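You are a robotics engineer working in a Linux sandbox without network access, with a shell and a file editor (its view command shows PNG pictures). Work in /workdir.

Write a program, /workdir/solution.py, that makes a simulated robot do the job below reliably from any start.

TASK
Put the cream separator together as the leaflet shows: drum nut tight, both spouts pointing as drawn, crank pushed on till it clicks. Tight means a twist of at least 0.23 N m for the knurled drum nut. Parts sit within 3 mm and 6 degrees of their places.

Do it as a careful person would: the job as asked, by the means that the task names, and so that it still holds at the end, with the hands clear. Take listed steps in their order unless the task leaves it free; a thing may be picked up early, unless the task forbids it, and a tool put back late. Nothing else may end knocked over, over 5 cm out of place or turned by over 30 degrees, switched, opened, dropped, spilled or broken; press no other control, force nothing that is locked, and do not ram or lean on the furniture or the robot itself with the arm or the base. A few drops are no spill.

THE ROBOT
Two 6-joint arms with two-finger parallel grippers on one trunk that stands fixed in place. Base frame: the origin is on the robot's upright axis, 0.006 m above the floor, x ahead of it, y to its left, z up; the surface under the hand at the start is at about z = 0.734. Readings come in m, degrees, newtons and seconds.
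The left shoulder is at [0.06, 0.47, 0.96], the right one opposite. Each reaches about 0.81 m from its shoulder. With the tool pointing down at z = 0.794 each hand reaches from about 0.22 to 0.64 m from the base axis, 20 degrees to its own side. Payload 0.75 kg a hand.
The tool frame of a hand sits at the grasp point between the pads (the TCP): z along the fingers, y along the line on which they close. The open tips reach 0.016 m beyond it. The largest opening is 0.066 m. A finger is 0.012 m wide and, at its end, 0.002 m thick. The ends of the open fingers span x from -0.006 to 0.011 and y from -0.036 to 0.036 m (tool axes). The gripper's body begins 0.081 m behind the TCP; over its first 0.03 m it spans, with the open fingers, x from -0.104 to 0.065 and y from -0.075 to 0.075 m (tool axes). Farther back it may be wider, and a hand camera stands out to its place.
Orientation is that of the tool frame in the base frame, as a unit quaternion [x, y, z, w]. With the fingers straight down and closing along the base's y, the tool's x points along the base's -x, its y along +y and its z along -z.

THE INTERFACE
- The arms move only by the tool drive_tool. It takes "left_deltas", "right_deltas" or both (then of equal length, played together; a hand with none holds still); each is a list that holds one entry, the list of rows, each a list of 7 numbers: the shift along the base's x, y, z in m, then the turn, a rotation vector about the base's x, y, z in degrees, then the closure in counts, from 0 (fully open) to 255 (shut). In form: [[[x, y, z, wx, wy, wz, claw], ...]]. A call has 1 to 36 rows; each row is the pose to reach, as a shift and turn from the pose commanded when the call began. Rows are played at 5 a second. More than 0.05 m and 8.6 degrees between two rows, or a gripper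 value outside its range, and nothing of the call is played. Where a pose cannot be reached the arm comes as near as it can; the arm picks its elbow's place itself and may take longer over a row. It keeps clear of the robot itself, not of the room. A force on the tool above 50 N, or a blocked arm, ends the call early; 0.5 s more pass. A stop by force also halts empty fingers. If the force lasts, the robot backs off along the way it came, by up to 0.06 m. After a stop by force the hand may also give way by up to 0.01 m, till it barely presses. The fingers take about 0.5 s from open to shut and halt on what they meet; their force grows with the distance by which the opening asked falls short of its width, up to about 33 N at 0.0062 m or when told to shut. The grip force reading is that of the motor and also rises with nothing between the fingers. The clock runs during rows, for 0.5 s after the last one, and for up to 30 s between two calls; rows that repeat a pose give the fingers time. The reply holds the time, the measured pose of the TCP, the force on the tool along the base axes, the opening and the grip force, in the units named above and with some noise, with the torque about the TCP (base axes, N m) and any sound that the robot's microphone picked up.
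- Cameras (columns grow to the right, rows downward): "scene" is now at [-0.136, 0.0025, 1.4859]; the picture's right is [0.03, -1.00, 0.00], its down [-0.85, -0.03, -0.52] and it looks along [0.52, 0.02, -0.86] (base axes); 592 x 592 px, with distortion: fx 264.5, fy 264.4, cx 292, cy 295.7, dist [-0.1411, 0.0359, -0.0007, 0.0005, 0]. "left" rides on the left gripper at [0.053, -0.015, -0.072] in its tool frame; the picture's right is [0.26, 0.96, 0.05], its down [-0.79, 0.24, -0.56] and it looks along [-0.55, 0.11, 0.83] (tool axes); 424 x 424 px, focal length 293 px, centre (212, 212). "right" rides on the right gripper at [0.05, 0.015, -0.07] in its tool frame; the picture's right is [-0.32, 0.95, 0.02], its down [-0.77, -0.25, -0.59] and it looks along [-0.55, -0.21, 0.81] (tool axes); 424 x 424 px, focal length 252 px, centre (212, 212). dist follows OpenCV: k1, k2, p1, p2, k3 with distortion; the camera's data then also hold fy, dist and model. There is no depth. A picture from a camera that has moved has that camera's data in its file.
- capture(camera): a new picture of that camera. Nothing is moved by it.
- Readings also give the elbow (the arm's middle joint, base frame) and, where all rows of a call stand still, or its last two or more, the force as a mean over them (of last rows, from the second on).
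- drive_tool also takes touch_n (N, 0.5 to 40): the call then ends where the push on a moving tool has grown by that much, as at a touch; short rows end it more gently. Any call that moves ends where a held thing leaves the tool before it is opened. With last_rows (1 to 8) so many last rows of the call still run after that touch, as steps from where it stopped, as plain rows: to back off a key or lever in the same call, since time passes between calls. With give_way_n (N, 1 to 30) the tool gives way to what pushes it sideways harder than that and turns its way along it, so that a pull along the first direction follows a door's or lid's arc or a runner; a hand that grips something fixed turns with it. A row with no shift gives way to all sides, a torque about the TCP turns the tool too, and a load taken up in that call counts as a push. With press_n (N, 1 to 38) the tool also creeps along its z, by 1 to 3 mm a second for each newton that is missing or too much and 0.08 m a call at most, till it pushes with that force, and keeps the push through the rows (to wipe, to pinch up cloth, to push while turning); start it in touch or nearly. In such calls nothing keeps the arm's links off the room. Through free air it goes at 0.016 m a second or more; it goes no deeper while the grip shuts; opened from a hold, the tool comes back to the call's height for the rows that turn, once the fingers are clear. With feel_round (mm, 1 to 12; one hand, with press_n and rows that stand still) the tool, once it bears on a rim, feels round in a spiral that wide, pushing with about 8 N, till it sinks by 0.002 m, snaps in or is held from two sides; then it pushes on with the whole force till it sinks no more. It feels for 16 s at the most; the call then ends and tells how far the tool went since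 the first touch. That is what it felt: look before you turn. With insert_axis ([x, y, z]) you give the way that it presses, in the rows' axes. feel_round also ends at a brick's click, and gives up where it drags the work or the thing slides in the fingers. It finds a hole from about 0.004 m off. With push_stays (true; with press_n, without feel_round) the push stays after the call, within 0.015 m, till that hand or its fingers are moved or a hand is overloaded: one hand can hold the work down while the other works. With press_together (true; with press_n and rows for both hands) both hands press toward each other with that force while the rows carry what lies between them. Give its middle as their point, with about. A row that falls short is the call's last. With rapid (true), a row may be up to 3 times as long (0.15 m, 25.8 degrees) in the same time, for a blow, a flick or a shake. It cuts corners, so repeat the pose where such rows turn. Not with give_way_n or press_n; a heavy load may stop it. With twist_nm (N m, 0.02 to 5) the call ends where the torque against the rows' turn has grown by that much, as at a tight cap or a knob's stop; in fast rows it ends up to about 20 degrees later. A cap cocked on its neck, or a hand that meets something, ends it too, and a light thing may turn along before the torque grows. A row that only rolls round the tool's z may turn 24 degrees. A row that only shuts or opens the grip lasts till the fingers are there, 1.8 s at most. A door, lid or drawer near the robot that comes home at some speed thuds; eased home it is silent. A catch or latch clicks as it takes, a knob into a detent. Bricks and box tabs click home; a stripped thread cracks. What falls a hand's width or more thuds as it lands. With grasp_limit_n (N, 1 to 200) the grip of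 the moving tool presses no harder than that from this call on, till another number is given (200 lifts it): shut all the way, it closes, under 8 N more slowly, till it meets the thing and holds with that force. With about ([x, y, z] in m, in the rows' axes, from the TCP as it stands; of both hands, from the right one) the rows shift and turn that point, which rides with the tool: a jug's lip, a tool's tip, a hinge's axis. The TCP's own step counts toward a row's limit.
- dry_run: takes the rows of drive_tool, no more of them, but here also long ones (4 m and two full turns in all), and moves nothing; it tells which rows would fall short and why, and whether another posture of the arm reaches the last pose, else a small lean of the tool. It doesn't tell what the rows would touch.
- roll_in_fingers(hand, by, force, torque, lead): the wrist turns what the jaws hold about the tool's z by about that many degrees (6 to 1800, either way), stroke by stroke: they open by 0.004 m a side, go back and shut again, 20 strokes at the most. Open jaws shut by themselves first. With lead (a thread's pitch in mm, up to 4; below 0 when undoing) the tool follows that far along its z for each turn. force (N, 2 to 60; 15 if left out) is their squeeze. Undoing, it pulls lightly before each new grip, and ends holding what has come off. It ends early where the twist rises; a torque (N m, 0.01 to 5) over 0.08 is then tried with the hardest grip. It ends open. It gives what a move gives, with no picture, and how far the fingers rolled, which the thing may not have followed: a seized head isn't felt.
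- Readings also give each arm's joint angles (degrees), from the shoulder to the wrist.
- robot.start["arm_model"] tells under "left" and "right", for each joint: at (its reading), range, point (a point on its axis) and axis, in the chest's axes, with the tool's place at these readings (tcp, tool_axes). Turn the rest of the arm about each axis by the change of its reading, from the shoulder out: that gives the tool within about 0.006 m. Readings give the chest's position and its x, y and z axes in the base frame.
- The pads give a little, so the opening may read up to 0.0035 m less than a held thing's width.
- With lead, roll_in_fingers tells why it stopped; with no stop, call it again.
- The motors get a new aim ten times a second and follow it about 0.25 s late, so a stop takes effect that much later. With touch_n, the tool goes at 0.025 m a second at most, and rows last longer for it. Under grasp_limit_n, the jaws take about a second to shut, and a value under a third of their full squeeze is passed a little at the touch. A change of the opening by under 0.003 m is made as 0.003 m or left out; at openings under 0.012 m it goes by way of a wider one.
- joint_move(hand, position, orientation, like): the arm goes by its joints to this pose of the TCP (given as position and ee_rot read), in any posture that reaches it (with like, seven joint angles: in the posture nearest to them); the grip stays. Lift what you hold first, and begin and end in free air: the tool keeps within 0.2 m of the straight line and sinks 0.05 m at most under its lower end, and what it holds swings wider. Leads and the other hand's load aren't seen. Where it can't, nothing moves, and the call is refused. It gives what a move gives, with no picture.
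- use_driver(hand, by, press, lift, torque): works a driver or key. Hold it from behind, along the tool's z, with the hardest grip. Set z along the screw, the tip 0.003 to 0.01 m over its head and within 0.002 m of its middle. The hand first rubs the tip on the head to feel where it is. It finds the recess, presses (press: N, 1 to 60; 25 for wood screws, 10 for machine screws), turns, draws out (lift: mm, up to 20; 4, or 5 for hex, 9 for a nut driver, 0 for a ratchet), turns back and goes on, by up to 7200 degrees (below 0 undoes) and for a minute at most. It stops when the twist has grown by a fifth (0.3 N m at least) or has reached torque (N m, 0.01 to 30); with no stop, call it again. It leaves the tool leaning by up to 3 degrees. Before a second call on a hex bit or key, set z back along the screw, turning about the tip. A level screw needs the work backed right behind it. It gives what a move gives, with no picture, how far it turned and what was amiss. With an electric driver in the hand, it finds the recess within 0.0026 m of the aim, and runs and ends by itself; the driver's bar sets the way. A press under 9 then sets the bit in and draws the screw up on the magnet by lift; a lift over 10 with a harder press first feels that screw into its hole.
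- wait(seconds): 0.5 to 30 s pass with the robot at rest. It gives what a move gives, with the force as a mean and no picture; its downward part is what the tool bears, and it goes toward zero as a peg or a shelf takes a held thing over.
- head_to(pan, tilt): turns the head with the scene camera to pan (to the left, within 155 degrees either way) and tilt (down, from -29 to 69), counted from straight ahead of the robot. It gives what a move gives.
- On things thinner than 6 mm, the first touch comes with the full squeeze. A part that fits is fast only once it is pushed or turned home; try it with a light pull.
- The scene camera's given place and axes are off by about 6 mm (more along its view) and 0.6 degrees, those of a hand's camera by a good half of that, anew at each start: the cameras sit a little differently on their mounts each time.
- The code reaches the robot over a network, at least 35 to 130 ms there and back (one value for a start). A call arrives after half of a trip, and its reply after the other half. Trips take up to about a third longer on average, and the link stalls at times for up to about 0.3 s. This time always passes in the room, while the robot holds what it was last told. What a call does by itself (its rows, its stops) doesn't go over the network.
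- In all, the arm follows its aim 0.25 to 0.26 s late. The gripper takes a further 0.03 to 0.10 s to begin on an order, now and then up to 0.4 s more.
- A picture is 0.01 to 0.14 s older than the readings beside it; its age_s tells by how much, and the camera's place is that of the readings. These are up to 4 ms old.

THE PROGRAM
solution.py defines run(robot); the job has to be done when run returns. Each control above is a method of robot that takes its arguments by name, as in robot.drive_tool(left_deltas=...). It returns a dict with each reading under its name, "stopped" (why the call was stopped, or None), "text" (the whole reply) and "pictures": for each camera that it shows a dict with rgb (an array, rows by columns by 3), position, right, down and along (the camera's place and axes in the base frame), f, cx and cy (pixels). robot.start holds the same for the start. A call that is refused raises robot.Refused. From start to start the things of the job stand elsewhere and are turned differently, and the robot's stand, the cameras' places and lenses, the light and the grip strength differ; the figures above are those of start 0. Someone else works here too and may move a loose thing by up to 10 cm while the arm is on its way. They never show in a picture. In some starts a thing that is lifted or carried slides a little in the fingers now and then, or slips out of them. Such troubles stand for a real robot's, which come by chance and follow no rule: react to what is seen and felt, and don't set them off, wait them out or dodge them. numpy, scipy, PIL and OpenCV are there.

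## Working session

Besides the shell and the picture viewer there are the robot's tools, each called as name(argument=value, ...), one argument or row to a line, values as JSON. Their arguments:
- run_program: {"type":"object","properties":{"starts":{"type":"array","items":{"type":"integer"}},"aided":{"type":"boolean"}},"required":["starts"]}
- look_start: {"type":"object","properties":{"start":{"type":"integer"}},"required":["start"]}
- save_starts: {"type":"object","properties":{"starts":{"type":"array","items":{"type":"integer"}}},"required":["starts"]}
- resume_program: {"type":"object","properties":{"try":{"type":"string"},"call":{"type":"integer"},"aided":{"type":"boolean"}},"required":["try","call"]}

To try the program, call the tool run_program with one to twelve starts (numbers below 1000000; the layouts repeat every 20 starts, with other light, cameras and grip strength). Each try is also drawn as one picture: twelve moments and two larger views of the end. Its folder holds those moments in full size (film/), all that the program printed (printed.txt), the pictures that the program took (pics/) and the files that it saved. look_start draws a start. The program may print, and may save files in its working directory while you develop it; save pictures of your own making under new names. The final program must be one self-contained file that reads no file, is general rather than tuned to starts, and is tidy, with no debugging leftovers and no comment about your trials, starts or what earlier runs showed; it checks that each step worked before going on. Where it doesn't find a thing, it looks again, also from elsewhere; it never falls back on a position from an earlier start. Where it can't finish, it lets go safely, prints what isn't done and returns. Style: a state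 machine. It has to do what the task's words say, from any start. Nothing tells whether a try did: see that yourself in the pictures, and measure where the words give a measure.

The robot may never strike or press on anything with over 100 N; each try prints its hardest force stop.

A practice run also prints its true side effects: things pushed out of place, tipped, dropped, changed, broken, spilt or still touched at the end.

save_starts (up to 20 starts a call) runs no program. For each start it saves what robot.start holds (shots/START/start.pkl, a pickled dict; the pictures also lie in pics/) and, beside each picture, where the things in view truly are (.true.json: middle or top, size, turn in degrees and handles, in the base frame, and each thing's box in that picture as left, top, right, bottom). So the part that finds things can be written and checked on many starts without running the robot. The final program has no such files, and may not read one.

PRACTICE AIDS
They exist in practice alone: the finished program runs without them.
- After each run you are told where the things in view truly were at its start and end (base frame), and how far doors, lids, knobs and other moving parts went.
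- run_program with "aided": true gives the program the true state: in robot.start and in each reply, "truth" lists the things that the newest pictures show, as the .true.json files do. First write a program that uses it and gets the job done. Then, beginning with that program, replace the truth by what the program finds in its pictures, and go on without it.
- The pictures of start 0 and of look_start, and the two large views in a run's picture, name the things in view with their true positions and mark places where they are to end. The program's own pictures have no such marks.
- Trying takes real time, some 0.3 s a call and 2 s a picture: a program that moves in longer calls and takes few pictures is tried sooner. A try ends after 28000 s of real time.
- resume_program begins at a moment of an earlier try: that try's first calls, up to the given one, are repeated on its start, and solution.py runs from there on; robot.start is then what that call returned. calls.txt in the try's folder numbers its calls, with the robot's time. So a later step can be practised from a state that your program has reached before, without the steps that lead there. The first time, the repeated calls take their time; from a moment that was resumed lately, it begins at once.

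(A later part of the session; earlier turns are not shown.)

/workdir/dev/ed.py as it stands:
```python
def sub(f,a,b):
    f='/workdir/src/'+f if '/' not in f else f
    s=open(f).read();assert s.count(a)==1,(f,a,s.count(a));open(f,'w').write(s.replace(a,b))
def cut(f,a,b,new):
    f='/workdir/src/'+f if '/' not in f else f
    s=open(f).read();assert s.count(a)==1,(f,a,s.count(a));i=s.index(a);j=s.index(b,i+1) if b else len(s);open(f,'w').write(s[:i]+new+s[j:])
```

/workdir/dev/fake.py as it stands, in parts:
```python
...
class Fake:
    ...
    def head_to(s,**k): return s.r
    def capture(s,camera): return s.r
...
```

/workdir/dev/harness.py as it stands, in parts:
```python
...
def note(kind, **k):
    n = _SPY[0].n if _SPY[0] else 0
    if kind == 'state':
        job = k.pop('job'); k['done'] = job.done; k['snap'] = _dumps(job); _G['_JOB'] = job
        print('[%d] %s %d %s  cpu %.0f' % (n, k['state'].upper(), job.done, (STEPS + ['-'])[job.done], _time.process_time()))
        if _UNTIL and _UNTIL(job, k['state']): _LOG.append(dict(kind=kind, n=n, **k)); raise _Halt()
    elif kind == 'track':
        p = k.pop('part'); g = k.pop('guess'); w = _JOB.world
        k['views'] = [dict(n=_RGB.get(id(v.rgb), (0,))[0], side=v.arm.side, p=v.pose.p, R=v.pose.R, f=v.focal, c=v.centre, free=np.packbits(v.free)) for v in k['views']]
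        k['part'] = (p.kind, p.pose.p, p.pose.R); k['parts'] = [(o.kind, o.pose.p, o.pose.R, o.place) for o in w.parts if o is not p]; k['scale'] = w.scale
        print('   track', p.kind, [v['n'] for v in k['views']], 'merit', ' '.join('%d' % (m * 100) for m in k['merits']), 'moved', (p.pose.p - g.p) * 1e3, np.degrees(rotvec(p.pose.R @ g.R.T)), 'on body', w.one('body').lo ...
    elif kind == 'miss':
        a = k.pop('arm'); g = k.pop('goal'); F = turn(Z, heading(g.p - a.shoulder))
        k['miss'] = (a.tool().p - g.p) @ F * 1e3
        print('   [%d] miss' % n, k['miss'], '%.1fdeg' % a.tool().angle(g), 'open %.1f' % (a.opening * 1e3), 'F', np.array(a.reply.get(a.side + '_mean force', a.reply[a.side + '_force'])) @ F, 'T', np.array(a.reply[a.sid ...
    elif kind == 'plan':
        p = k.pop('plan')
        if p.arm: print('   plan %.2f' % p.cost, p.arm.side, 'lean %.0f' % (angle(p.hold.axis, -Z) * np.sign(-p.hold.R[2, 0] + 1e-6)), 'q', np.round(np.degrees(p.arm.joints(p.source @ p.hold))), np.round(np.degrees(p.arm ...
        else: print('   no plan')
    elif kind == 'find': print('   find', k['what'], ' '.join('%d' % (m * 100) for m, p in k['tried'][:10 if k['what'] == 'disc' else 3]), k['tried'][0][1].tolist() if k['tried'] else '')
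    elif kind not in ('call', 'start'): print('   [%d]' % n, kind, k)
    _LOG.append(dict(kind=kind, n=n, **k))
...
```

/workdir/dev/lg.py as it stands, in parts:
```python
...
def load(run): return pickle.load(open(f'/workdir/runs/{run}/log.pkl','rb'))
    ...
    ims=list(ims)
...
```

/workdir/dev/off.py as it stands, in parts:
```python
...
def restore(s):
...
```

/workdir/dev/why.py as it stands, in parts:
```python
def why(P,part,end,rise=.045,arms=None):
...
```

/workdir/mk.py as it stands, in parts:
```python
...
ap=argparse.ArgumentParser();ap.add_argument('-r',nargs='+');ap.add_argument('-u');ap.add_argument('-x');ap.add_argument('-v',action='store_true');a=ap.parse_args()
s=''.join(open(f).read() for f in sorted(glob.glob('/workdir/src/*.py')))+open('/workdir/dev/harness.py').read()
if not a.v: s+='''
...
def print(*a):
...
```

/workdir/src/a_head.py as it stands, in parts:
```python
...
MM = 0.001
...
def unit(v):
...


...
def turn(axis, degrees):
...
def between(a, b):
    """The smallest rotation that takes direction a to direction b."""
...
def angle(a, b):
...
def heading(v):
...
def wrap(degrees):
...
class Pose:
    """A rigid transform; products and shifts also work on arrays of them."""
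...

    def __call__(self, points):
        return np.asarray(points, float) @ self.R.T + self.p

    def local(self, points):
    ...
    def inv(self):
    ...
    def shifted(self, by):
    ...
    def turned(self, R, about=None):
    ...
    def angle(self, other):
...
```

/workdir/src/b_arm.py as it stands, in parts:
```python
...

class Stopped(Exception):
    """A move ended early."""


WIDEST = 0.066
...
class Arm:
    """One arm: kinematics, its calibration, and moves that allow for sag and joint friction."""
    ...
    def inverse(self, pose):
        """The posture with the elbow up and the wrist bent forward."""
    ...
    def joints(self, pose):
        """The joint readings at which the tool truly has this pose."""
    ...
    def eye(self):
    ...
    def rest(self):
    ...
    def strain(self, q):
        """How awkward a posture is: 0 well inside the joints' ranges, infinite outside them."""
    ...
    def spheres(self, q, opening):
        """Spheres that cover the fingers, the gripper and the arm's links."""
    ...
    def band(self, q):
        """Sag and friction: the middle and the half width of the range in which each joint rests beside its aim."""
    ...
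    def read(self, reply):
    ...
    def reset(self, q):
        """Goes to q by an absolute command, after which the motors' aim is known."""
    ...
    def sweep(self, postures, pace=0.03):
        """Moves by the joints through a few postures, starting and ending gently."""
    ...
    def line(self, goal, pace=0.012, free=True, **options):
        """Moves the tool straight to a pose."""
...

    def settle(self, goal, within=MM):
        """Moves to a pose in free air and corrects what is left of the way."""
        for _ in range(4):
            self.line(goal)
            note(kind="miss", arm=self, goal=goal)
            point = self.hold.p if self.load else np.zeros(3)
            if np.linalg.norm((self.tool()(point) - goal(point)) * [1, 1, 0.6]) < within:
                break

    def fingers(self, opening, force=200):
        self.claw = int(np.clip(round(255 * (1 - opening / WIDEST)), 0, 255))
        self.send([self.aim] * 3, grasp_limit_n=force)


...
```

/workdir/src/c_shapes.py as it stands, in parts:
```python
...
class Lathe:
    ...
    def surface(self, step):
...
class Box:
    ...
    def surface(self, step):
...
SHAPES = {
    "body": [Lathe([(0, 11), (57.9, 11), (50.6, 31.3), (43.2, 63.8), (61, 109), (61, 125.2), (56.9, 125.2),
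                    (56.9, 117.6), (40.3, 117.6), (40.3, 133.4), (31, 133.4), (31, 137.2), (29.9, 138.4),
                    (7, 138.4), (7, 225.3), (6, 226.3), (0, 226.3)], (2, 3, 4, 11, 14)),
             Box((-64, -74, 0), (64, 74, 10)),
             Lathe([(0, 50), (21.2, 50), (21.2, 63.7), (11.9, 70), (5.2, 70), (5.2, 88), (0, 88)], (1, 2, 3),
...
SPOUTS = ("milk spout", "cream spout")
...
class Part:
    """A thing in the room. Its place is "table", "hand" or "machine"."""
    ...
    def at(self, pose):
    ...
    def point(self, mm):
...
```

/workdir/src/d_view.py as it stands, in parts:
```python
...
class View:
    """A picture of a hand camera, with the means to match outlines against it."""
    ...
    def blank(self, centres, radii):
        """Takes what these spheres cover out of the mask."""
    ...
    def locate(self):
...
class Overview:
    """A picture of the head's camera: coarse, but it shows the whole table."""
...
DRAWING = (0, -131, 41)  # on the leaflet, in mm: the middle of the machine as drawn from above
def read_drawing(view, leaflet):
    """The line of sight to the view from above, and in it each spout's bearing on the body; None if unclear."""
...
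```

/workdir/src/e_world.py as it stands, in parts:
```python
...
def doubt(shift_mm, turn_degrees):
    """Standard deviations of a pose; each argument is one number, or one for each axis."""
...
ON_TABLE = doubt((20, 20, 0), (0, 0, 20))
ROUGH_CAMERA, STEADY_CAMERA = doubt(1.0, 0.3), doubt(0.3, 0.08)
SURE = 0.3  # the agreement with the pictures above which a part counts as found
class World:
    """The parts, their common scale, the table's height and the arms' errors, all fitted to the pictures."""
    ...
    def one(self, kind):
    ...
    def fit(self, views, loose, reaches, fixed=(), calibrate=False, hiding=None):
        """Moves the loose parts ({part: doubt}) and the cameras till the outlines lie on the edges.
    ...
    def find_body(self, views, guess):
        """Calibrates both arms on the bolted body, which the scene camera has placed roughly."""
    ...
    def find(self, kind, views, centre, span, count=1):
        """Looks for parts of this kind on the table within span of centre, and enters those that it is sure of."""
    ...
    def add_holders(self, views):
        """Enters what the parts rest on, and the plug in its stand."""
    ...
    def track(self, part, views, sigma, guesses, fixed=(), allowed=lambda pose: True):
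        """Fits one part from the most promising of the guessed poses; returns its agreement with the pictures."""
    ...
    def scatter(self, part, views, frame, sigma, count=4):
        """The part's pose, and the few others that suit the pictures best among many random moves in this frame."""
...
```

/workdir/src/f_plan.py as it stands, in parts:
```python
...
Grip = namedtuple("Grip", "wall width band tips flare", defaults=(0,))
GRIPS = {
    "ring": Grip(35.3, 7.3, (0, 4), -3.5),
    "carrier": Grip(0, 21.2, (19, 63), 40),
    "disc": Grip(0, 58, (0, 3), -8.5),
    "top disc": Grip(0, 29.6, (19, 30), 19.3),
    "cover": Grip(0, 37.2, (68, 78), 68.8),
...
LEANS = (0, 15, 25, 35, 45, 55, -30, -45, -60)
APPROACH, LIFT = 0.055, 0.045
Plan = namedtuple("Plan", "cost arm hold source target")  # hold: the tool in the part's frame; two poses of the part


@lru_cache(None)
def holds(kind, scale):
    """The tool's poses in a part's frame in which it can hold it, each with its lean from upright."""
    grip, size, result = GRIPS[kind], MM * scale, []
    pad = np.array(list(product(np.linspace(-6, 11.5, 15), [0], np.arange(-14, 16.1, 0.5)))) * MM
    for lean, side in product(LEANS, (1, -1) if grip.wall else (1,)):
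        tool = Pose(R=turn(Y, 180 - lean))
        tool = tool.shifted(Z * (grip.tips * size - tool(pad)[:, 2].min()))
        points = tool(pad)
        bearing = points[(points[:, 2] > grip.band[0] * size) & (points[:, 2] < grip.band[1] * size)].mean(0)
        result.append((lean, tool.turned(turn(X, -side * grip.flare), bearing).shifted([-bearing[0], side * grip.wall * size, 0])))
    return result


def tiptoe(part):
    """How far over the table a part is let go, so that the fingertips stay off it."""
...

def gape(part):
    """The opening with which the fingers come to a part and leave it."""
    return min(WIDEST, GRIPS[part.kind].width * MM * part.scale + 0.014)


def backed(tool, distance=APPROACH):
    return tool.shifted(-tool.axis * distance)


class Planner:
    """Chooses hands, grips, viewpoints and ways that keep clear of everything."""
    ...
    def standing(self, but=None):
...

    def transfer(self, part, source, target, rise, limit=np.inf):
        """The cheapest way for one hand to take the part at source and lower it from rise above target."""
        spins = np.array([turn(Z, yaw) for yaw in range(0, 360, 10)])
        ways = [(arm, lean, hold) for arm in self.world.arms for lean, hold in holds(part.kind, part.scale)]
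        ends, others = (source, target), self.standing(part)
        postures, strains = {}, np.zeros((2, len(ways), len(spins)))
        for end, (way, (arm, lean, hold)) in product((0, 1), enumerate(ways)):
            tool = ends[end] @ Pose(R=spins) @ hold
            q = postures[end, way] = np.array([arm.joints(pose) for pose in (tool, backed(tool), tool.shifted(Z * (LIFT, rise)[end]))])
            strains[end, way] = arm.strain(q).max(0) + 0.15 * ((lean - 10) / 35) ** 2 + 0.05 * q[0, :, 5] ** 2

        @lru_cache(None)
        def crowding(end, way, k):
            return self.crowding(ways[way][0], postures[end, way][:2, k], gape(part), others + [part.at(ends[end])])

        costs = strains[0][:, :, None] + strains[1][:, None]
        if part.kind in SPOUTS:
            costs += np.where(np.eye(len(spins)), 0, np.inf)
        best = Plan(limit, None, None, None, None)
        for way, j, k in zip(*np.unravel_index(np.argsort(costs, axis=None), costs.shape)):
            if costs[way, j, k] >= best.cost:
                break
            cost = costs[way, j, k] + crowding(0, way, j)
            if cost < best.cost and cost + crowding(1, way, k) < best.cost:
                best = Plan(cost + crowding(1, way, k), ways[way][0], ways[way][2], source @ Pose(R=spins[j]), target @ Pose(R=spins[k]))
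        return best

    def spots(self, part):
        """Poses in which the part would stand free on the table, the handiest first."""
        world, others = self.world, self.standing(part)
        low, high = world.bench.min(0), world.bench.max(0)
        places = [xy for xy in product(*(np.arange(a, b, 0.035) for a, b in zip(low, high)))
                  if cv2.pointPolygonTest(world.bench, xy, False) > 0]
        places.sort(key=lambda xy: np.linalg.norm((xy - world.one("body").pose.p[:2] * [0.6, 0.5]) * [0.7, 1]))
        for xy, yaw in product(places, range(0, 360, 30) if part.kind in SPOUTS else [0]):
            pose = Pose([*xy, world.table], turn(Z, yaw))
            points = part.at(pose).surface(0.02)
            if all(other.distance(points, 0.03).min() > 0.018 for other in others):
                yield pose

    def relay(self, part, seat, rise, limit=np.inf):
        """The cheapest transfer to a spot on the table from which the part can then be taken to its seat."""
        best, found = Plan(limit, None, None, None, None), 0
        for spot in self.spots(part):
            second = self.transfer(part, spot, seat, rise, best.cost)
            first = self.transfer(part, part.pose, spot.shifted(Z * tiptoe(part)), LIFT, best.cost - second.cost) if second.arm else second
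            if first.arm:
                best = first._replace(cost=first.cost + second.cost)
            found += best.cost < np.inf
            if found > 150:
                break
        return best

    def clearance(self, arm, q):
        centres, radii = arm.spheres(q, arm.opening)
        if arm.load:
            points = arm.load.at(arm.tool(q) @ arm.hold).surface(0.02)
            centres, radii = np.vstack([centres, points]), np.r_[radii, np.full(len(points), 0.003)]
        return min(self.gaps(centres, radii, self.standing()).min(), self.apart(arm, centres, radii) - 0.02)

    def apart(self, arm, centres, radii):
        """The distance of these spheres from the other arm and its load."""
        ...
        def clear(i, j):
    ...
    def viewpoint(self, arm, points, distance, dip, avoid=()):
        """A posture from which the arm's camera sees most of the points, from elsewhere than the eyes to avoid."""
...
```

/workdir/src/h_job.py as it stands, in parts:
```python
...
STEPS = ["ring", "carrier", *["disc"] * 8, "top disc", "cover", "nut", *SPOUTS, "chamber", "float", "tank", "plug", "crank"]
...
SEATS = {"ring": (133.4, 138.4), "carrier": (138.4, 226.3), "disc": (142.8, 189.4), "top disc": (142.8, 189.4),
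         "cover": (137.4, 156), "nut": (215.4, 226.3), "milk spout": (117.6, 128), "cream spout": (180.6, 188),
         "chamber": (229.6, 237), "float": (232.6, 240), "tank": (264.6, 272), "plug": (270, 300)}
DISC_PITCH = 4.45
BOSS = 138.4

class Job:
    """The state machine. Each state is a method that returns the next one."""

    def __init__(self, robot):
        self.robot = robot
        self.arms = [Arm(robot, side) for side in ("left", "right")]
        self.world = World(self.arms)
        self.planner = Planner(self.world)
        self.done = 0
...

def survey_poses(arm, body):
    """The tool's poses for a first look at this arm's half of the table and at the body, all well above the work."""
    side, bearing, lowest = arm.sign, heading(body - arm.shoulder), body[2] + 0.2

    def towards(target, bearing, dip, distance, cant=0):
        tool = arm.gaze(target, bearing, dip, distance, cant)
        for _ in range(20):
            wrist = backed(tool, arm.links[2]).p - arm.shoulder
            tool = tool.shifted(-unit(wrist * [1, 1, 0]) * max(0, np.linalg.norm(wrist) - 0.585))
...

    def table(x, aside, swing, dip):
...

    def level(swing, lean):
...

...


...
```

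View /workdir/tmp/a.png

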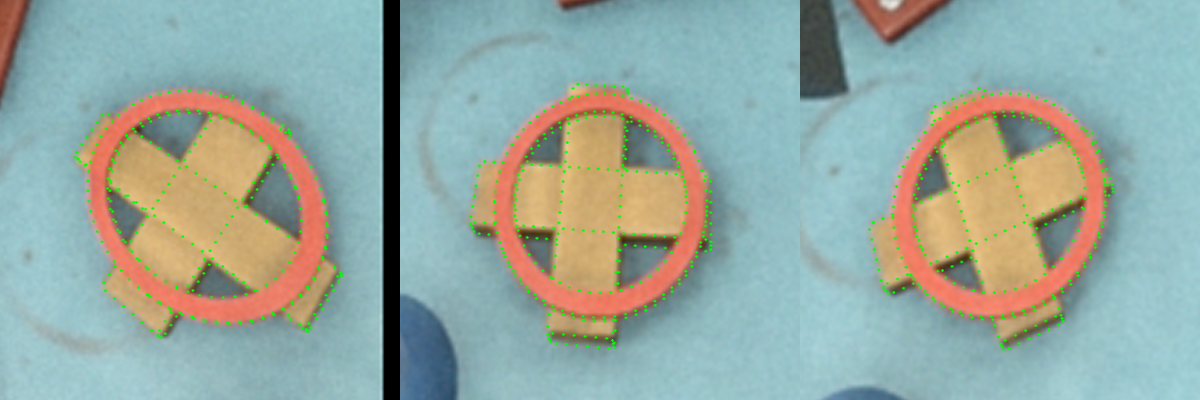

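```bash
cd /workdir/dev; python - <<'EOF'
from ed import *
f='f_plan.py'
sub(f,'Grip(35.3, 7.3, (0, 4), -3.5)','Grip(35.3, 7.3, (0, 4), -2.5)')
cut(f,'@lru_cache(None)\ndef holds','def gape','''@lru_cache(None)
def holds(kind, scale):
    """The tool's poses in a part's frame in which it can hold it, each with its cost."""
    grip, size, result = GRIPS[kind], MM * scale, []
    for lean, side, tips in product(LEANS, (1, -1) if grip.wall else (1,), {grip.tips, max(grip.tips, 0.1)}):
        tool = Pose(R=turn(Y, 180 - lean))
        tool = tool.shifted(Z * (tips * size - tool(PAD)[:, 2].min()))
        points = tool(PAD)
        bearing = points[(points[:, 2] > grip.band[0] * size) & (points[:, 2] < grip.band[1] * size)].mean(0)
        result.append((0.15 * ((lean - 10) / 35) ** 2 + 0.3 * (tips - grip.tips),
                       tool.turned(turn(X, -side * grip.flare), bearing).shifted([-bearing[0], side * grip.wall * size, 0])))
    return result


''')
sub(f,'APPROACH, LIFT =','PAD = np.array(list(product(np.linspace(-6, 11.5, 15), [0], np.arange(-14, 16.1, 0.5)))) * MM\nAPPROACH, LIFT =')
sub(f,'[(arm, lean, hold) for arm in self.world.arms for lean, hold in','[(arm, cost, hold) for arm in self.world.arms for cost, hold in')
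sub(f,'(way, (arm, lean, hold))','(way, (arm, cost, hold))')
sub(f,'.max(0) + 0.15 * ((lean - 10) / 35) ** 2 +','.max(0) + cost +')
sub(f,'spot.shifted(Z * tiptoe(part))','spot.shifted(Z * tiptoe)')
sub(f,'''None, None, None, None), 0
''','''None, None, None, None), 0
        tiptoe = max(0, 1 - GRIPS[part.kind].tips * part.scale) * MM
''')
sub(f,'if found > 150:','if found > 20 * best.cost:')
sub(f,'''    return min(WIDEST, GRIPS[part.kind].width * MM * part.scale + 0.014)''','''    return min(WIDEST, GRIPS[part.kind].width * MM * part.scale + (0.009 if part.kind == "ring" else 0.014))''')
EOF
python - <<'EOF'
from off import *
exec(open('why.py').read())
w,views,fv,truth=restore(0);w.parts[0].place='machine';w.add_holders(views);P=Planner(w)
for p in w.parts:
    if p.kind not in('disc','peg'):print(p.kind,np.round(p.pose.p[:2],3).tolist(),round(heading(p.pose.R[:,0])),end='; ')
print();why(P,w.one('cream spout'),w.one('cream spout').pose)
w,views,fv,truth=restore(7);w.parts[0].place='machine';w.add_holders(views);P=Planner(w)
w.one('cover').pose=Pose(w.parts[0].point((0,0,137.4)))
why(P,w.one('float'),w.one('float').pose)
EOF
```

```text
body [0.512, 0.05] -6; tank [0.566, -0.438] 0; milk spout [0.661, -0.178] -174; cream spout [0.735, 0.116] 169; chamber [0.657, 0.334] 0; ring [0.44, -0.086] 0; float [0.607, -0.036] 0; cover [0.325, -0.018] 0; carrier [0.361, 0.131] 0; top disc [0.637, 0.546] 0; stand [0.297, -0.126] 0; nut [0.31, -0.387] 0; crank [0.376, -0.228] 173; board [0.406, 0.368] 170; cross [0.442, -0.082] -3; plug [0.297, -0.126] 0; 
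float left 0.003061224489795918 {'body/r21': 7, 'body/r17': 5, 'body/r50': 3}
float left 0.027551020408163263 {'body/r21': 11, 'cover/r50': 2, 'cover/r42': 2, 'body/r50': 1}
float left 0.07653061224489796 {'body/r21': 11, 'cover/r42': 2, 'cover/r50': 1, 'cover/r40': 1}
float left 0.15 {'body/r21': 8, 'body/r40': 3, 'body/r1': 1}
float left 0.24795918367346942 {'body/r40': 6, 'body/r21': 4, 'milk spout/r17': 2, 'milk spout/r21': 1}
float left 0.19591836734693877 {'body/r21': 9, 'cover/r50': 3, 'cover/r42': 1, 'cover/r40': 1}
float left 0.37040816326530607 {'body/r21': 4, 'body/r40': 4, 'milk spout/r31': 2, 'body/r1': 1}
float left 0.6 {'body/r40': 5, 'milk spout/r31': 2, 'milk spout/r25': 2, 'body/r21': 2}
```

```bash
cd /workdir/dev; python - <<'EOF'
import pickle
d=pickle.load(open('/workdir/shots/0/start.pkl','rb'));m=d['arm_model']['left']
print(m['at'],m['range'])
import json,glob
for s in (0,7):
  seen={}
  for f in glob.glob(f'/workdir/shots/{s}/pics/*.true.json'):
    j=json.load(open(f));j=j if isinstance(j,list) else j.get('things',j)
    for t in j: seen[t['name']]=t
  for k,t in seen.items():
    if 'spout' in k or 'crank' in k or 'tank' in k: print(t)
EOF
tail -5 /workdir/runs/012_start5/calls.txt; tail -22 /workdir/runs/012_start5/out.txt | cut -c1-200
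```

```text
[50.16, 8.74, 0.0, 68.27, -0.05, 103.68, 50.04] [[-175.0, 175.0], [-104.0, 70.0], [0.0, 0.0], [2.0, 178.0], [-175.0, 175.0], [-105.0, 126.0], [-175.0, 175.0]]
{'name': 'white milk spout', 'centre': [0.612, -0.186, 0.772], 'size': [0.131, 0.222, 0.074], 'yaw': -84.0, 'tilt': 0, 'foot_top_z': [0.734, 0.809]}
{'name': 'yellow cream spout', 'centre': [0.689, 0.12, 0.764], 'size': [0.131, 0.222, 0.059], 'yaw': -102.0, 'tilt': 0, 'foot_top_z': [0.734, 0.794], 'box': [94, 223, 168, 316]}
{'name': 'white milk spout', 'centre': [0.514, 0.32, 0.768], 'size': [0.117, 0.199, 0.067], 'yaw': 111.0, 'tilt': 0, 'foot_top_z': [0.734, 0.801], 'box': [159, 113, 230, 216]}
{'name': 'yellow cream spout', 'centre': [0.649, -0.037, 0.761], 'size': [0.117, 0.199, 0.053], 'yaw': 18.0, 'tilt': 0, 'foot_top_z': [0.734, 0.788], 'box': [0, 134, 30, 147]}
{'name': 'milk tank', 'centre': [0.651, -0.322, 0.778], 'size': [0.19, 0.187, 0.088], 'yaw': -22.0, 'tilt': 0, 'foot_top_z': [0.734, 0.822]}
419 726.0 s drive_tool
420 728.2 s drive_tool
421 730.0 s drive_tool
422 730.1 s capture
423 730.1 s capture
   [399] miss [ 1.3 -0.4  0. ] 0.4deg open 48.4 F [-14.    0.3   2.3] T [0.06, -0.06, -0.03]
   [400] miss [ 2.7 -0.9  3.7] 1.0deg open 48.4 F [ 0.5 -0.1  4.6] T [0.26, 0.23, 0.04]
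   [401] miss [ 2.8 -0.6  3.4] 1.0deg open 37.2 F [-2.4  0.1  5.1] T [0.07, 0.3, 0.03]
[402] CARRY 11 cover  cpu 51
[403] ALIGN 11 cover  cpu 52
   track cover [406, 405] merit 65 50 38 moved [1.8 0.6 0.7] [-0.4 -1.2 -0. ] on body [ -1.7   5.6 242.2] nudge []
[406] LOWER 11 cover  cpu 52
   [407] miss [ 0.2 -0.   0. ] 0.2deg open 37.0 F [ 0.9 -0.8  1.9] T [0.13, 0.04, 0.03]
   [408] miss [ 0.6 -0.8  2.1] 0.5deg open 37.0 F [ 8.5 -0.1  3.6] T [0.29, 0.23, 0.0]
   [409] miss [ 0.5  1.  -2.3] 0.4deg open 37.0 F [ 1.2 -0.1  3.8] T [0.24, 0.32, 0.0]
   [410] miss [ 0.   0.8 -0.6] 0.1deg open 37.0 F [3.2 0.4 4.8] T [0.24, 0.22, -0.03]
   track cover [411, 412] merit 61 46 57 moved [-0.3  0.1 -0.4] [ 0.2  0.3 -0. ] on body [  0.2   0.1 171.5] nudge []
   [413] miss [-0.4  0.1  1.7] 0.4deg open 37.0 F [19.   0.7  1.1] T [0.2, 0.24, -0.03]
   [414] miss [-0.4 -1.2 -0.1] 0.4deg open 37.0 F [ 3.  -0.7  4.5] T [0.25, 0.24, 0.05]
   [415] miss [-0.  -0.3  0.1] 0.2deg open 37.0 F [2.2 0.  4.7] T [0.22, 0.32, 0.04]
   [416] miss [ 0.  -0.3  0.5] 0.2deg open 37.0 F [ 2.3 -0.7  3.9] T [0.23, 0.31, 0.0]
   [417] miss [ 0.4  0.6 -0. ] 0.6deg open 37.0 F [ 0.5 -1.1  3.8] T [0.19, 0.33, -0.01]
   [418] miss [0.3 0.8 0.4] 0.5deg open 37.0 F [2.5 0.2 3.4] T [0.2, 0.37, 0.02]
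[418] RELEASE 11 cover  cpu 52
[421] VERIFY 11 cover  cpu 52
   track cover [422, 423] merit 69 69 41 moved [ 1.4 -0.6  0. ] [-0.8 -1.2  0. ] on body [  1.5  -0.8 137.4] nudge []
wall 810 cpu 53 calls 423
```

```bash
cd /workdir/dev; python - <<'EOF'
from ed import *
f='f_plan.py'
cut(f,'Plan = namedtuple','def gape','''Plan = namedtuple("Plan", "cost arm hold target", defaults=(None,) * 3)  # hold: the tool in the part's frame
# A place for a part, and heights over it: where it hovers, where its close fit begins, how low the fingertips may go.
Goal = namedtuple("Goal", "pose rise entry floor")


@lru_cache(None)
def holds(kind, scale):
    """The ways to hold a part: for each its cost, the tool's poses all round it in its frame, and whether they are alike."""
    grip, size, ways = GRIPS[kind], MM * scale, []
    for lean, side, tips in product(LEANS, (1, -1) if grip.wall else (1,), {grip.tips, max(grip.tips, 0.1)}):
        tool = Pose(R=turn(Y, 180 - lean))
        tool = tool.shifted(Z * (tips * size - tool(PAD)[:, 2].min()))
        points = tool(PAD)
        bearing = points[(points[:, 2] > grip.band[0] * size) & (points[:, 2] < grip.band[1] * size)].mean(0)
        tool = tool.turned(turn(X, -side * grip.flare), bearing).shifted([-bearing[0], side * grip.wall * size, 0])
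        ways.append((0.15 * ((lean - 10) / 35) ** 2 + 0.3 * (tips - grip.tips), all_round(Z) @ tool, kind not in SPOUTS))
    if kind in SPOUTS:
        pipe = SHAPES[kind][1].frame
        place = Pose(pipe(Z * 26 * MM) * scale, between(X, pipe.axis))
        for lean, flip in product((-20, 0, 20, 35, 50), (0, 180)):
            ways.append((3.0, place @ all_round(X) @ Pose(R=turn(Y, 180 + lean) @ turn(Z, flip)) @ Pose(-PADS), False))
    return ways


def all_round(axis):
    return Pose(R=[turn(axis, degrees) for degrees in range(0, 360, 10)])


''')
sub(f,'APPROACH, LIFT =','PADS = np.array([3, 0, 7]) * MM  # where the pads bear, in the tool\'s frame\nAPPROACH, LIFT =')
cut(f,'def gape(part):','def backed','''def girth(part, hold):
    """The part's width between the pads."""
    by_pipe = part.kind in SPOUTS and hold(PADS)[0] > 0.075 * part.scale
    return (17 if by_pipe else GRIPS[part.kind].width) * MM * part.scale


def gape(part, hold):
    """The opening with which the fingers come to a part and leave it."""
    return min(WIDEST, girth(part, hold) + (0.009 if part.kind == "ring" else 0.014))


''')
cut(f,'''    def transfer(self''','    def spots','''    def transfer(self, part, source, goal, limit=np.inf):
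        """The cheapest way for one hand to take the part at source and lower it to the goal."""
        ways = [(arm, *way) for arm in self.world.arms for way in holds(part.kind, part.scale)]
        ends, others = (source, goal.pose), self.standing(part)
        postures, strains = {}, np.zeros((2, len(ways), 36))
        for end, (way, (arm, cost, hold, _)) in product((0, 1), enumerate(ways)):
            tool = ends[end] @ hold
            above = tool.shifted(Z * (LIFT, goal.rise)[end])
            tool = tool.shifted(Z * end * max(0, goal.floor - hold[0](PAD)[:, 2].min()))
            q = postures[end, way] = np.array([arm.joints(pose) for pose in (tool, backed(tool), above)])
            strains[end, way] = arm.strain(q).max(0) + cost + 0.05 * q[0, :, 5] ** 2

        @lru_cache(None)
        def crowding(end, way, k):
            arm, _, hold, _ = ways[way]
            return self.crowding(arm, postures[end, way][:2, k], gape(part, hold[k]), others + [part.at(ends[end])])

        costs = strains[0][:, :, None] + strains[1][:, None]
        costs[[not alike for *_, alike in ways]] += np.where(np.eye(36), 0, np.inf)
        best = Plan(limit)
        for way, j, k in zip(*np.unravel_index(np.argsort(costs, axis=None), costs.shape)):
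            if costs[way, j, k] >= best.cost:
                break
            cost = costs[way, j, k] + crowding(0, way, j)
            if cost < best.cost and cost + crowding(1, way, k) < best.cost:
                arm, _, hold, _ = ways[way]
                best = Plan(cost + crowding(1, way, k), arm, hold[j], goal.pose @ hold[k] @ hold[j].inv())
        return best

''')
cut(f,'''    def relay(self''','    def clearance','''    def relay(self, part, goal, limit=np.inf):
        """The cheapest transfer to a spot on the table from which the part can then be taken to the goal."""
        best, tried = Plan(limit), 0
        for spot in self.spots(part):
            second = self.transfer(part, spot, goal, best.cost)
            first = self.transfer(part, part.pose, on_table(spot), best.cost - second.cost) if second.arm else second
            if first.arm:
                best = first._replace(cost=first.cost + second.cost)
            tried += best.cost < np.inf
            if tried > 20 * best.cost:
                break
        return best

''')
sub(f,'def backed(','''def on_table(pose):
    return Goal(pose, LIFT, 0.0, 0.2 * MM)


def backed(''')
sub('a_head.py','''    def __call__(self, points):''','''    def __getitem__(self, k):
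        return Pose(self.p[k], self.R[k])

    def __call__(self, points):''')
f='b_arm.py'
cut(f,'''    def settle(self''','    def fingers','''    def settle(self, goal, within=MM, pace=0.012):
        """Moves to a pose and corrects what is left of the way. Returns False if something holds the tool back."""
        point, last = self.hold.p if self.load else np.zeros(3), np.zeros(3)
        for _ in range(4):
            self.line(goal, pace)
            note(kind="miss", arm=self, goal=goal)
            miss = (self.tool()(point) - goal(point)) * [1, 1, 0.7]
            if np.linalg.norm(miss) < within:
                break
            if miss @ unit(last) > max(2 * MM, 0.7 * np.linalg.norm(last)):
                return False
            last = miss
        return True

''')
sub(f,'class Stopped(Exception):\n    """A move ended early."""','class Stopped(Exception):\n    """A move ended early, or a step did not work."""')
f='h_job.py'
cut(f,'class Job:','def survey_poses','''class Unfinished(Exception):
    """The job cannot be finished."""


class Job:
    """The state machine. Each state is a method that returns the next one."""

    def __init__(self, robot):
        self.robot = robot
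        self.arms = [Arm(robot, side) for side in ("left", "right")]
        self.world = World(self.arms)
        self.planner = Planner(self.world)
        self.done, self.tries = 0, Counter()
        self.part = self.plan = self.goal = None
        self.parking = False
        self.bearings = {}

    def run(self, state):
        while state:
            note(kind="state", job=self, state=state.__name__)
            try:
                state = state()
            except (Stopped, self.robot.Refused) as reason:
                print(f"{state.__name__}: {reason}")
                state = self.recover
            except Unfinished as reason:
                print(f"Giving up: {reason}.")
                state = self.give_up

    # ---- means

    @property
    def arm(self):
        return self.plan.arm

    def count(self, what, limit):
        """Counts one more try of something in this step."""
        self.tries[what] += 1
        if self.tries[what] > limit:
            raise Unfinished(f"too many tries to {what}")
        return self.tries[what]

    def picture(self, arm):
        view = View(arm, self.robot.capture(camera=arm.side)["pictures"][arm.side])
        other = self.planner.other(arm)
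        view.blank(*other.spheres(other.q, other.opening))
        return view

    def travel(self, arm, goal):
        other = self.planner.other(arm)
        in_the_way = self.planner.apart(arm, *arm.spheres(goal, WIDEST)) < 0.07
        route = None if in_the_way and not other.load else self.planner.route(arm, goal)
        if route is None and not other.load:
            away = self.planner.route(other, other.rest())
            if away and other.way(other.q, other.rest()) > 0.05:
                other.sweep(away, 0.04)
            route = self.planner.route(arm, goal)
        if route is None:
            raise Stopped("no free way")
        arm.sweep(route, 0.025 if arm.load else 0.04)

    def look(self, arm, part, distance, dip, avoid=()):
        """A list with a picture of the part by this hand's camera, empty if it cannot get one."""
        q = self.planner.viewpoint(arm, part.surface(part.solids[0].radius / 2), distance, dip, [view.pose.p for view in avoid])
        if q is None:
            return []
        if arm.way(arm.q, q) > 0.03:
            self.travel(arm, q)
        if arm.claw:
            arm.fingers(WIDEST)
        return [self.picture(arm)]

    def seat(self, kind):
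        world, (height, entry) = self.world, SEATS[kind]
        height += DISC_PITCH * STEPS[:self.done].count("disc") if "disc" in kind else 0
        pose = world.one("body").pose @ Pose(Z * height * MM * world.scale, turn(Z, self.bearings.get(kind, 0)))
        rise = max(part.surface()[:, 2].max() for part in world.machine()) + 0.02 - pose.p[2]
        return Goal(pose, rise, (entry - height) * MM * world.scale, ((BOSS - height) * world.scale + 1.5) * MM)

    def inspect(self, views):
        """Measures how the part lies in the hand, against the machine."""
        arm, part, world = self.arm, self.part, self.world
        machine = [] if self.parking else world.machine()
        if machine:
            world.fit(views, {}, (6, 4, 3), machine)
        tool = views[0].pose @ arm.eye().inv()
        part.pose = tool @ arm.hold
        guesses = world.scatter(part, views, tool @ Pose(PADS), doubt((4, 1.5, 4), (6, 10, 6)))
        merit = world.track(part, views, doubt(5, 8), guesses, machine)
        arm.hold = arm.tool().inv() @ part.pose
        return merit

    def upright(self, height):
        """The tool's pose that holds the part level at this height over its goal."""
        R = between(self.part.pose.axis, Z) @ self.part.pose.R
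        return Pose(self.goal.pose.p + Z * height, self.plan.target.R if self.part.kind in SPOUTS else R) @ self.arm.hold.inv()

    # ---- states

    def survey(self):
        world = self.world
        for arm in self.arms:
            arm.reset(arm.rest())
        self.robot.head_to(pan=0, tilt=48)
        overview = Overview(self.robot.capture(camera="scene")["pictures"]["scene"])
        centre = np.r_[overview.body(world.table), world.table + 0.1]
        views = []
        for arm in self.arms:
            for tool in survey_poses(arm, centre):
                arm.sweep([arm.inverse(tool)], 0.045)
                views.append(self.picture(arm))
            arm.sweep([arm.rest()], 0.045)
        world.find_body(views, centre)
        body = world.one("body")
        for view in views:
            view.locate()
        for kinds in (["tank", *SPOUTS, "chamber", "ring", "float"], ["disc", "cover"], ["carrier", "stand", "nut", "top disc", "crank"]):
            for kind in kinds:
                world.find(kind, views, (0.51, body.pose.p[1]), (0.34, 0.7), STEPS.count(kind) or 1)
            world.fit(views, {part: ON_TABLE for part in world.parts}, (6, 4, 3, 2), calibrate=True)
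            for view in views:
                view.doubt = STEADY_CAMERA
        world.add_holders(views)
        world.bench = cv2.convexHull(np.float32([part.pose.p[:2] for part in world.parts]))[:, 0]
        sideways = body.pose.local([part.pose.p for part in world.parts] + [arm.tool().p for arm in self.arms])[:, 1]
        world.span = (sideways.min() - 0.14, sideways.max() + 0.14)
        world.parts.append(Part("leaflet", overview.leaflet(world.table), 1.0))
        return self.read_leaflet

    def read_leaflet(self):
        """Reads the spouts' bearings off the drawing, till two pictures agree."""
        self.count("read the leaflet", 3)
        leaflet, views, readings = self.world.one("leaflet"), [], []
        arm = min(self.arms, key=lambda arm: np.linalg.norm(arm.shoulder - leaflet.point(DRAWING)))
        for distance, dip in ((0.3, 45), (0.22, 35), (0.25, 55), (0.2, 40), (0.35, 40)):
            mark = Part("float", Pose(leaflet.point(DRAWING - 30 * X)), 1.0)
            for view in self.look(arm, mark, distance, dip, views):
                views.append(view)
                reading = read_drawing(view, leaflet)
                if reading is None:
                    continue
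                for other in readings:
                    if abs(wrap(reading[1] - other[1])).max() < 4:
                        self.bearings = dict(zip(SPOUTS, other[1] + wrap(reading[1] - other[1]) / 2))
                        note(kind="bearings", a=reading[1], b=other[1])
                        return self.choose
                readings.append(reading)
        return self.read_leaflet

    def choose(self):
        """Picks the next part, the hand and the grip; where one grip won't do, by way of a spot on the table."""
        if self.done == len(STEPS):
            return self.finish
        kind, planner = STEPS[self.done], self.planner
        self.count("place the " + kind, 12)
        parts = [part for part in self.world.parts if part.kind == kind and part.place != "machine"]
        parts = [part for part in parts if part.place == "askew"] or sorted(parts, key=lambda part: part.pose.p[0])
        if not parts:
            return self.search
        self.goal, self.plan, self.part = self.seat(kind), Plan(np.inf), parts[0]
        for part in parts:
            plan = planner.transfer(part, part.pose, self.goal, self.plan.cost - 0.5)
            if plan.arm:
                self.plan, self.part = plan, part
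        detour = planner.relay(self.part, self.goal, self.plan.cost - 1) if self.plan.cost > 6 else Plan(np.inf)
        self.parking = bool(detour.arm)
        if self.parking:
            self.plan, self.goal = detour, on_table(detour.target)
        note(kind="plan", plan=self.plan)
        if not self.plan.arm:
            raise Unfinished(f"no hand can bring the {kind} to its place")
        return self.approach

    def approach(self):
        """Brings the hand before the part and checks that it is still there."""
        arm, part, world = self.arm, self.part, self.world
        if arm.claw:
            arm.fingers(WIDEST)
        self.travel(arm, arm.joints(backed(part.pose @ self.plan.hold)))
        if part.place == "askew":
            return self.grasp
        views, was = [self.picture(arm)], part.pose
        sigma = doubt((5, 5, 1.5), (0, 0, 4 * (part.kind in SPOUTS)))
        if world.track(part, views, sigma, world.scatter(part, views, Pose(was.p), sigma)) < SURE:
            part.pose = was
            return self.search
        return self.grasp if np.linalg.norm(part.pose.p - was.p) < 0.008 else self.choose

    def grasp(self):
        arm, part, hold = self.arm, self.part, self.plan.hold
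        tool = part.pose @ hold
        if gape(part, hold) < WIDEST:
            arm.fingers(gape(part, hold))
        for distance, within in ((0.03, 4), (0.018, 1.5), (0.008, 2), (0, 1)):
            if not arm.settle(backed(tool, distance), within * MM):
                raise Stopped("the fingers are held back")
        arm.fingers(0)
        if not -4 * MM < arm.opening - girth(part, hold) < 3 * MM:
            raise Stopped(f"the fingers have missed the {part.kind}")
        rise = LIFT if part.place == "table" else self.seat(part.kind).rise
        arm.load, arm.hold, part.place = part, arm.tool().inv() @ part.pose, "hand"
        arm.hold.p[1] = hold.inv().p[1]
        arm.line(tool.shifted(Z * rise), 0.006)
        return self.carry

    def carry(self):
        arm = self.arm
        self.travel(arm, arm.joints(self.plan.target.shifted(Z * self.goal.rise) @ self.plan.hold))
        return self.align

    def align(self):
        arm, part = self.arm, self.part
        side = [] if self.parking else self.look(self.planner.other(arm), part.at(part.pose.shifted(-Z * 0.04)), 0.25, 30)
        self.inspect([self.picture(arm)] + side)
        return self.lower

    def lower(self):
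        arm, part, goal = self.arm, self.part, self.goal
        drop = max(0.5 * MM, goal.floor - arm.hold.inv()(PAD)[:, 2].min())
        entry = max(goal.entry, drop - 3 * MM)
        if goal.rise - entry > 0.035 and not self.parking:
            for height in np.linspace(goal.rise - 0.008, entry + 0.016, 4):
                arm.settle(self.upright(height), 3 * MM)
            self.inspect([self.picture(arm), self.picture(self.planner.other(arm))])
        for height, within in ((12, 4), (7, 2), (3, 0.7)):
            arm.settle(self.upright(entry + height * MM), within * MM)
        heights = [entry - depth * MM for depth in (2, 7, 17, 32, 47, 62, 77) if entry - depth * MM > drop + 2 * MM]
        for height in heights + [drop] * bool(drop < entry + 2 * MM):
            if not arm.settle(self.upright(height), 1.5 * MM, 0.005):
                break
        if part.pose.p[2] - goal.pose.p[2] > max(drop + 3 * MM, entry - 5 * MM) and not self.parking:
            self.count(f"fit the {part.kind}", 6)
            arm.line(self.upright(goal.rise), 0.008)
            return self.align
        return self.tighten if part.kind == "nut" and not self.parking else self.release

    def release(self):
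        arm, part = self.arm, self.part
        arm.load, part.place = None, "table" if self.parking else "askew"
        arm.fingers(gape(part, self.plan.hold))
        arm.line(backed(arm.tool()), 0.008)
        if arm.claw:
            arm.fingers(WIDEST)
        part.pose = self.plan.target
        return self.choose if self.parking else self.verify

    def verify(self):
        """Measures how the part sits on the machine, with further pictures where it seems amiss."""
        part, world, seat = self.part, self.world, self.goal.pose
        views = [self.picture(arm) for arm in self.arms]
        for arm in (None, self.planner.other(self.arm), self.arm):
            part.pose = seat
            views += self.look(arm, part, 0.22, 35, views) if arm else []
            world.fit(views, {}, (6, 4, 3), world.machine())
            guesses = world.scatter(part, views, seat, doubt(4, (4, 4, 4 * (part.kind in SPOUTS))))
            guesses += [seat.shifted(Z * height) for height in np.arange(5 * MM, self.goal.entry, 5 * MM)]
            merit = world.track(part, views, doubt(5, 8), guesses, world.machine(), lambda pose: pose.p[2] > seat.p[2] - 2 * MM)
            off = seat.inv() @ part.pose
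            turned = off.angle(Pose()) if part.kind in SPOUTS else angle(off.axis, Z)
            if merit > SURE and np.linalg.norm(off.p) < 2.2 * MM and turned < 3.5:
                part.place = "machine"
                self.done += 1
                self.tries.clear()
                return self.choose
        return self.choose if merit > SURE else self.search

    def tighten(self):
        return None

    def search(self):
        return None

    def recover(self):
        return None

    def finish(self):
        return None

    def give_up(self):
        return None


''')
sub('/workdir/dev/harness.py','p.source @ p.hold','_JOB.part.pose @ p.hold')
EOF
cat > x_p.py <<'EOF'

def _patch(job):
    job.tries=Counter();job.parking=False;job.goal=job.seat('cover');w=job.world
    job.plan=Plan(0,job.arms[0],Pose(),job.goal.pose)
    w.bench = cv2.convexHull(np.float32([part.pose.p[:2] for part in w.parts if part.kind!='leaflet']))[:, 0]
_P=Plan
class Plan(_P):
    def __new__(c,*a): return _P.__new__(c,*a[:4])
EOF
cd ..; ./mk.py -r 012_start5 421 -x dev/x_p.py -v
```

```text
verify 11
```

resume_program(
  try="012_start5",
  call=421,
  aided=true,
)

```text
start 5: the program ran to its end; ended at 847 s after 92 calls; force stops 0; side effects: sep nut is still touched; picture: runs/013_start5/film.png
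truly, at the start (base frame, m): rubber sealing ring middle [0.453, -0.168, 0.753], turned -100.0 degrees; disc carrier middle [0.322, 0.101, 0.77], turned 7.0 degrees; cone disc middle [0.234, 0.454, 0.77], turned -55.0 degrees; cone disc middle [0.256, 0.375, 0.77], turned 20.0 degrees; cone disc middle [0.278, 0.295, 0.77], turned 130.0 degrees; cone disc middle [0.299, 0.216, 0.77], turned 59.0 degrees; cone disc middle [0.314, 0.476, 0.77], turned 16.0 degrees; cone disc middle [0.335, 0.397, 0.77], turned 66.0 degrees; cone disc middle [0.357, 0.317, 0.77], turned -83.0 degrees; cone disc middle [0.379, 0.238, 0.77], turned -179.0 degrees; brass top disc middle [0.295, 0.572, 0.753], turned 173.0 degrees; drum cover middle [0.366, 0.01, 0.776], turned -97.0 degrees; white milk spout middle [0.622, 0.122, 0.772], turned 31.0 degrees; yellow cream spout middle [0.609, -0.09, 0.765], turned 113.0 degrees; float chamber middle [0.507, 0.403, 0.759], turned -20.0 degrees; red float middle [0.434, -0.026, 0.751], turned 64.0 degrees
truly, at the end (base frame, m): rubber sealing ring middle [0.458, 0.083, 0.865], turned 9.0 degrees; drum cover middle [0.458, 0.083, 0.904], turned -90.0 degrees; white milk spout middle [0.622, 0.122, 0.772], turned 31.0 degrees; yellow cream spout middle [0.609, -0.09, 0.765], turned 113.0 degrees; float chamber middle [0.507, 0.403, 0.759], turned -20.0 degrees; red float middle [0.434, -0.026, 0.751], turned 64.0 degrees; milk tank middle [0.647, -0.349, 0.782], turned -72.0 degrees; white tap plug middle [0.287, -0.147, 0.795], turned 125.0 degrees; knurled drum nut middle [0.459, 0.082, 0.957], turned -17.0 degrees; crank handle middle [0.454, -0.328, 0.75], turned 156.0 degrees; plug holder middle [0.287, -0.147, 0.756], turned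 -92.0 degrees; ring rest middle [0.449, -0.168, 0.745], turned -93.0 degrees; drying board middle [0.306, 0.346, 0.761], turned -75.0 degrees
2  0.1 -5.3] 0.2deg open 27.7 F [38.7  0.3  1.3] T [0.28, 0.16, 0.04]
   [482] miss [ 0.2  0.1 -0.3] 0.3deg open 27.7 F [34.7  1.   1. ] T [0.28, 0.18, 0.02]
   [483] miss [0.1 0.1 4.7] 0.7deg open 27.7 F [32.1  1.4  3. ] T [0.28, 0.21, 0.04]
   [484] miss [0.  0.  4.8] 1.2deg open 27.7 F [30.7  0.7  6.4] T [0.31, 0.26, 0.05]
[485] ALIGN 12 nut  cpu 4
   track nut [488, 487] merit 67 66 67 67 moved [-0.9  1.3  1.1] [1.  1.1 1.4] on body [ -3.3   2.5 247.3]
[488] LOWER 12 nut  cpu 4
   [489] miss [ 1.4 -0.6  1.8] 1.3deg open 27.7 F [ 6.1 -0.5  4.4] T [0.17, 0.31, 0.0]
   [490] miss [-0.5 -0.6 -3. ] 0.7deg open 27.7 F [28.9  0.6  5.3] T [0.28, 0.18, 0.02]
   [491] miss [-0.3 -0.2  0.1] 0.2deg open 27.7 F [28.6  0.2  4. ] T [0.19, 0.29, -0.01]
   [492] miss [ 0.2 -0.   0.5] 0.2deg open 27.7 F [28.2  1.1  4.7] T [0.17, 0.31, -0.03]
   [493] miss [-0.2 -0.1  2.1] 0.3deg open 27.7 F [27.3  0.4  4.8] T [0.22, 0.31, 0.02]
   [494] miss [-0.3 -0.1  7.1] 0.8deg open 27.7 F [20.9  0.9 10. ] T [0.41, 0.28, 0.03]
   [495] miss [-0.5 -0.3  7.3] 1.5deg open 27.7 F [0.4 0.3 2.3] T [-0.08, -0.23, 0.09]
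[496] ALIGN 12 nut  cpu 4
   track nut [499, 498] merit 68 67 68 67 67 moved [-0.1  0.6  1.3] [ 0.8  0.4 -1.3] on body [  0.7  -0.7 246.7]
[499] LOWER 12 nut  cpu 5
   [500] miss [1.1 0.3 2.3] 0.9deg open 27.7 F [-14.9  -0.5  -3. ] T [-0.16, -0.3, 0.07]
   [501] miss [-1.6  1.1 -3.2] 1.0deg open 27.7 F [28.7  1.6  4.7] T [0.22, 0.3, -0.03]
   [502] miss [-0.4 -0.3 -0.1] 0.3deg open 27.7 F [28.3  0.7  4.7] T [0.17, 0.27, 0.03]
   [503] miss [-0.1  0.3  0.9] 0.3deg open 27.7 F [26.5  0.1  4.6] T [0.31, 0.21, 0.03]
   [504] miss [-0.5  0.8  3.6] 0.5deg open 27.7 F [-8.2 -0.  -7. ] T [-0.27, -0.19, 0.06]
   [505] miss [-0.1  0.4  3.6] 0.6deg open 27.7 F [10.8  0.7  1.2] T [0.25, 0.24, -0.02]
[506] ALIGN 12 nut  cpu 5
   track nut [508, 507] merit 70 69 70 moved [0.4 0.2 1.1] [ 1.  -0.2 -0.5] on body [  0.6  -0.8 248.4]
[508] LOWER 12 nut  cpu 5
   [509] miss [ 0.7 -1.3 -2.3] 0.5deg open 27.7 F [-22.4  -0.7  -7.2] T [-0.15, -0.29, 0.09]
   [510] miss [ 0.5 -0.3  1.4] 0.7deg open 27.7 F [-20.8  -1.2  -5.2] T [-0.05, -0.15, 0.06]
   [511] miss [ 1.  -0.2  0.1] 1.3deg open 27.7 F [-21.2  -1.6  -5.9] T [-0.11, -0.12, 0.09]
   [512] miss [0.3 0.2 3.3] 0.5deg open 27.7 F [24.5  0.3  5.8] T [0.33, 0.29, 0.01]
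   [513] miss [0.  0.2 3.2] 1.0deg open 27.7 F [14.2  0.6  4. ] T [0.03, 0.15, 0.01]
Giving up: too many tries to fit the nut.
[513] GIVE_UP 12 nut  cpu 5
wall 135 cpu 5 calls 513
```

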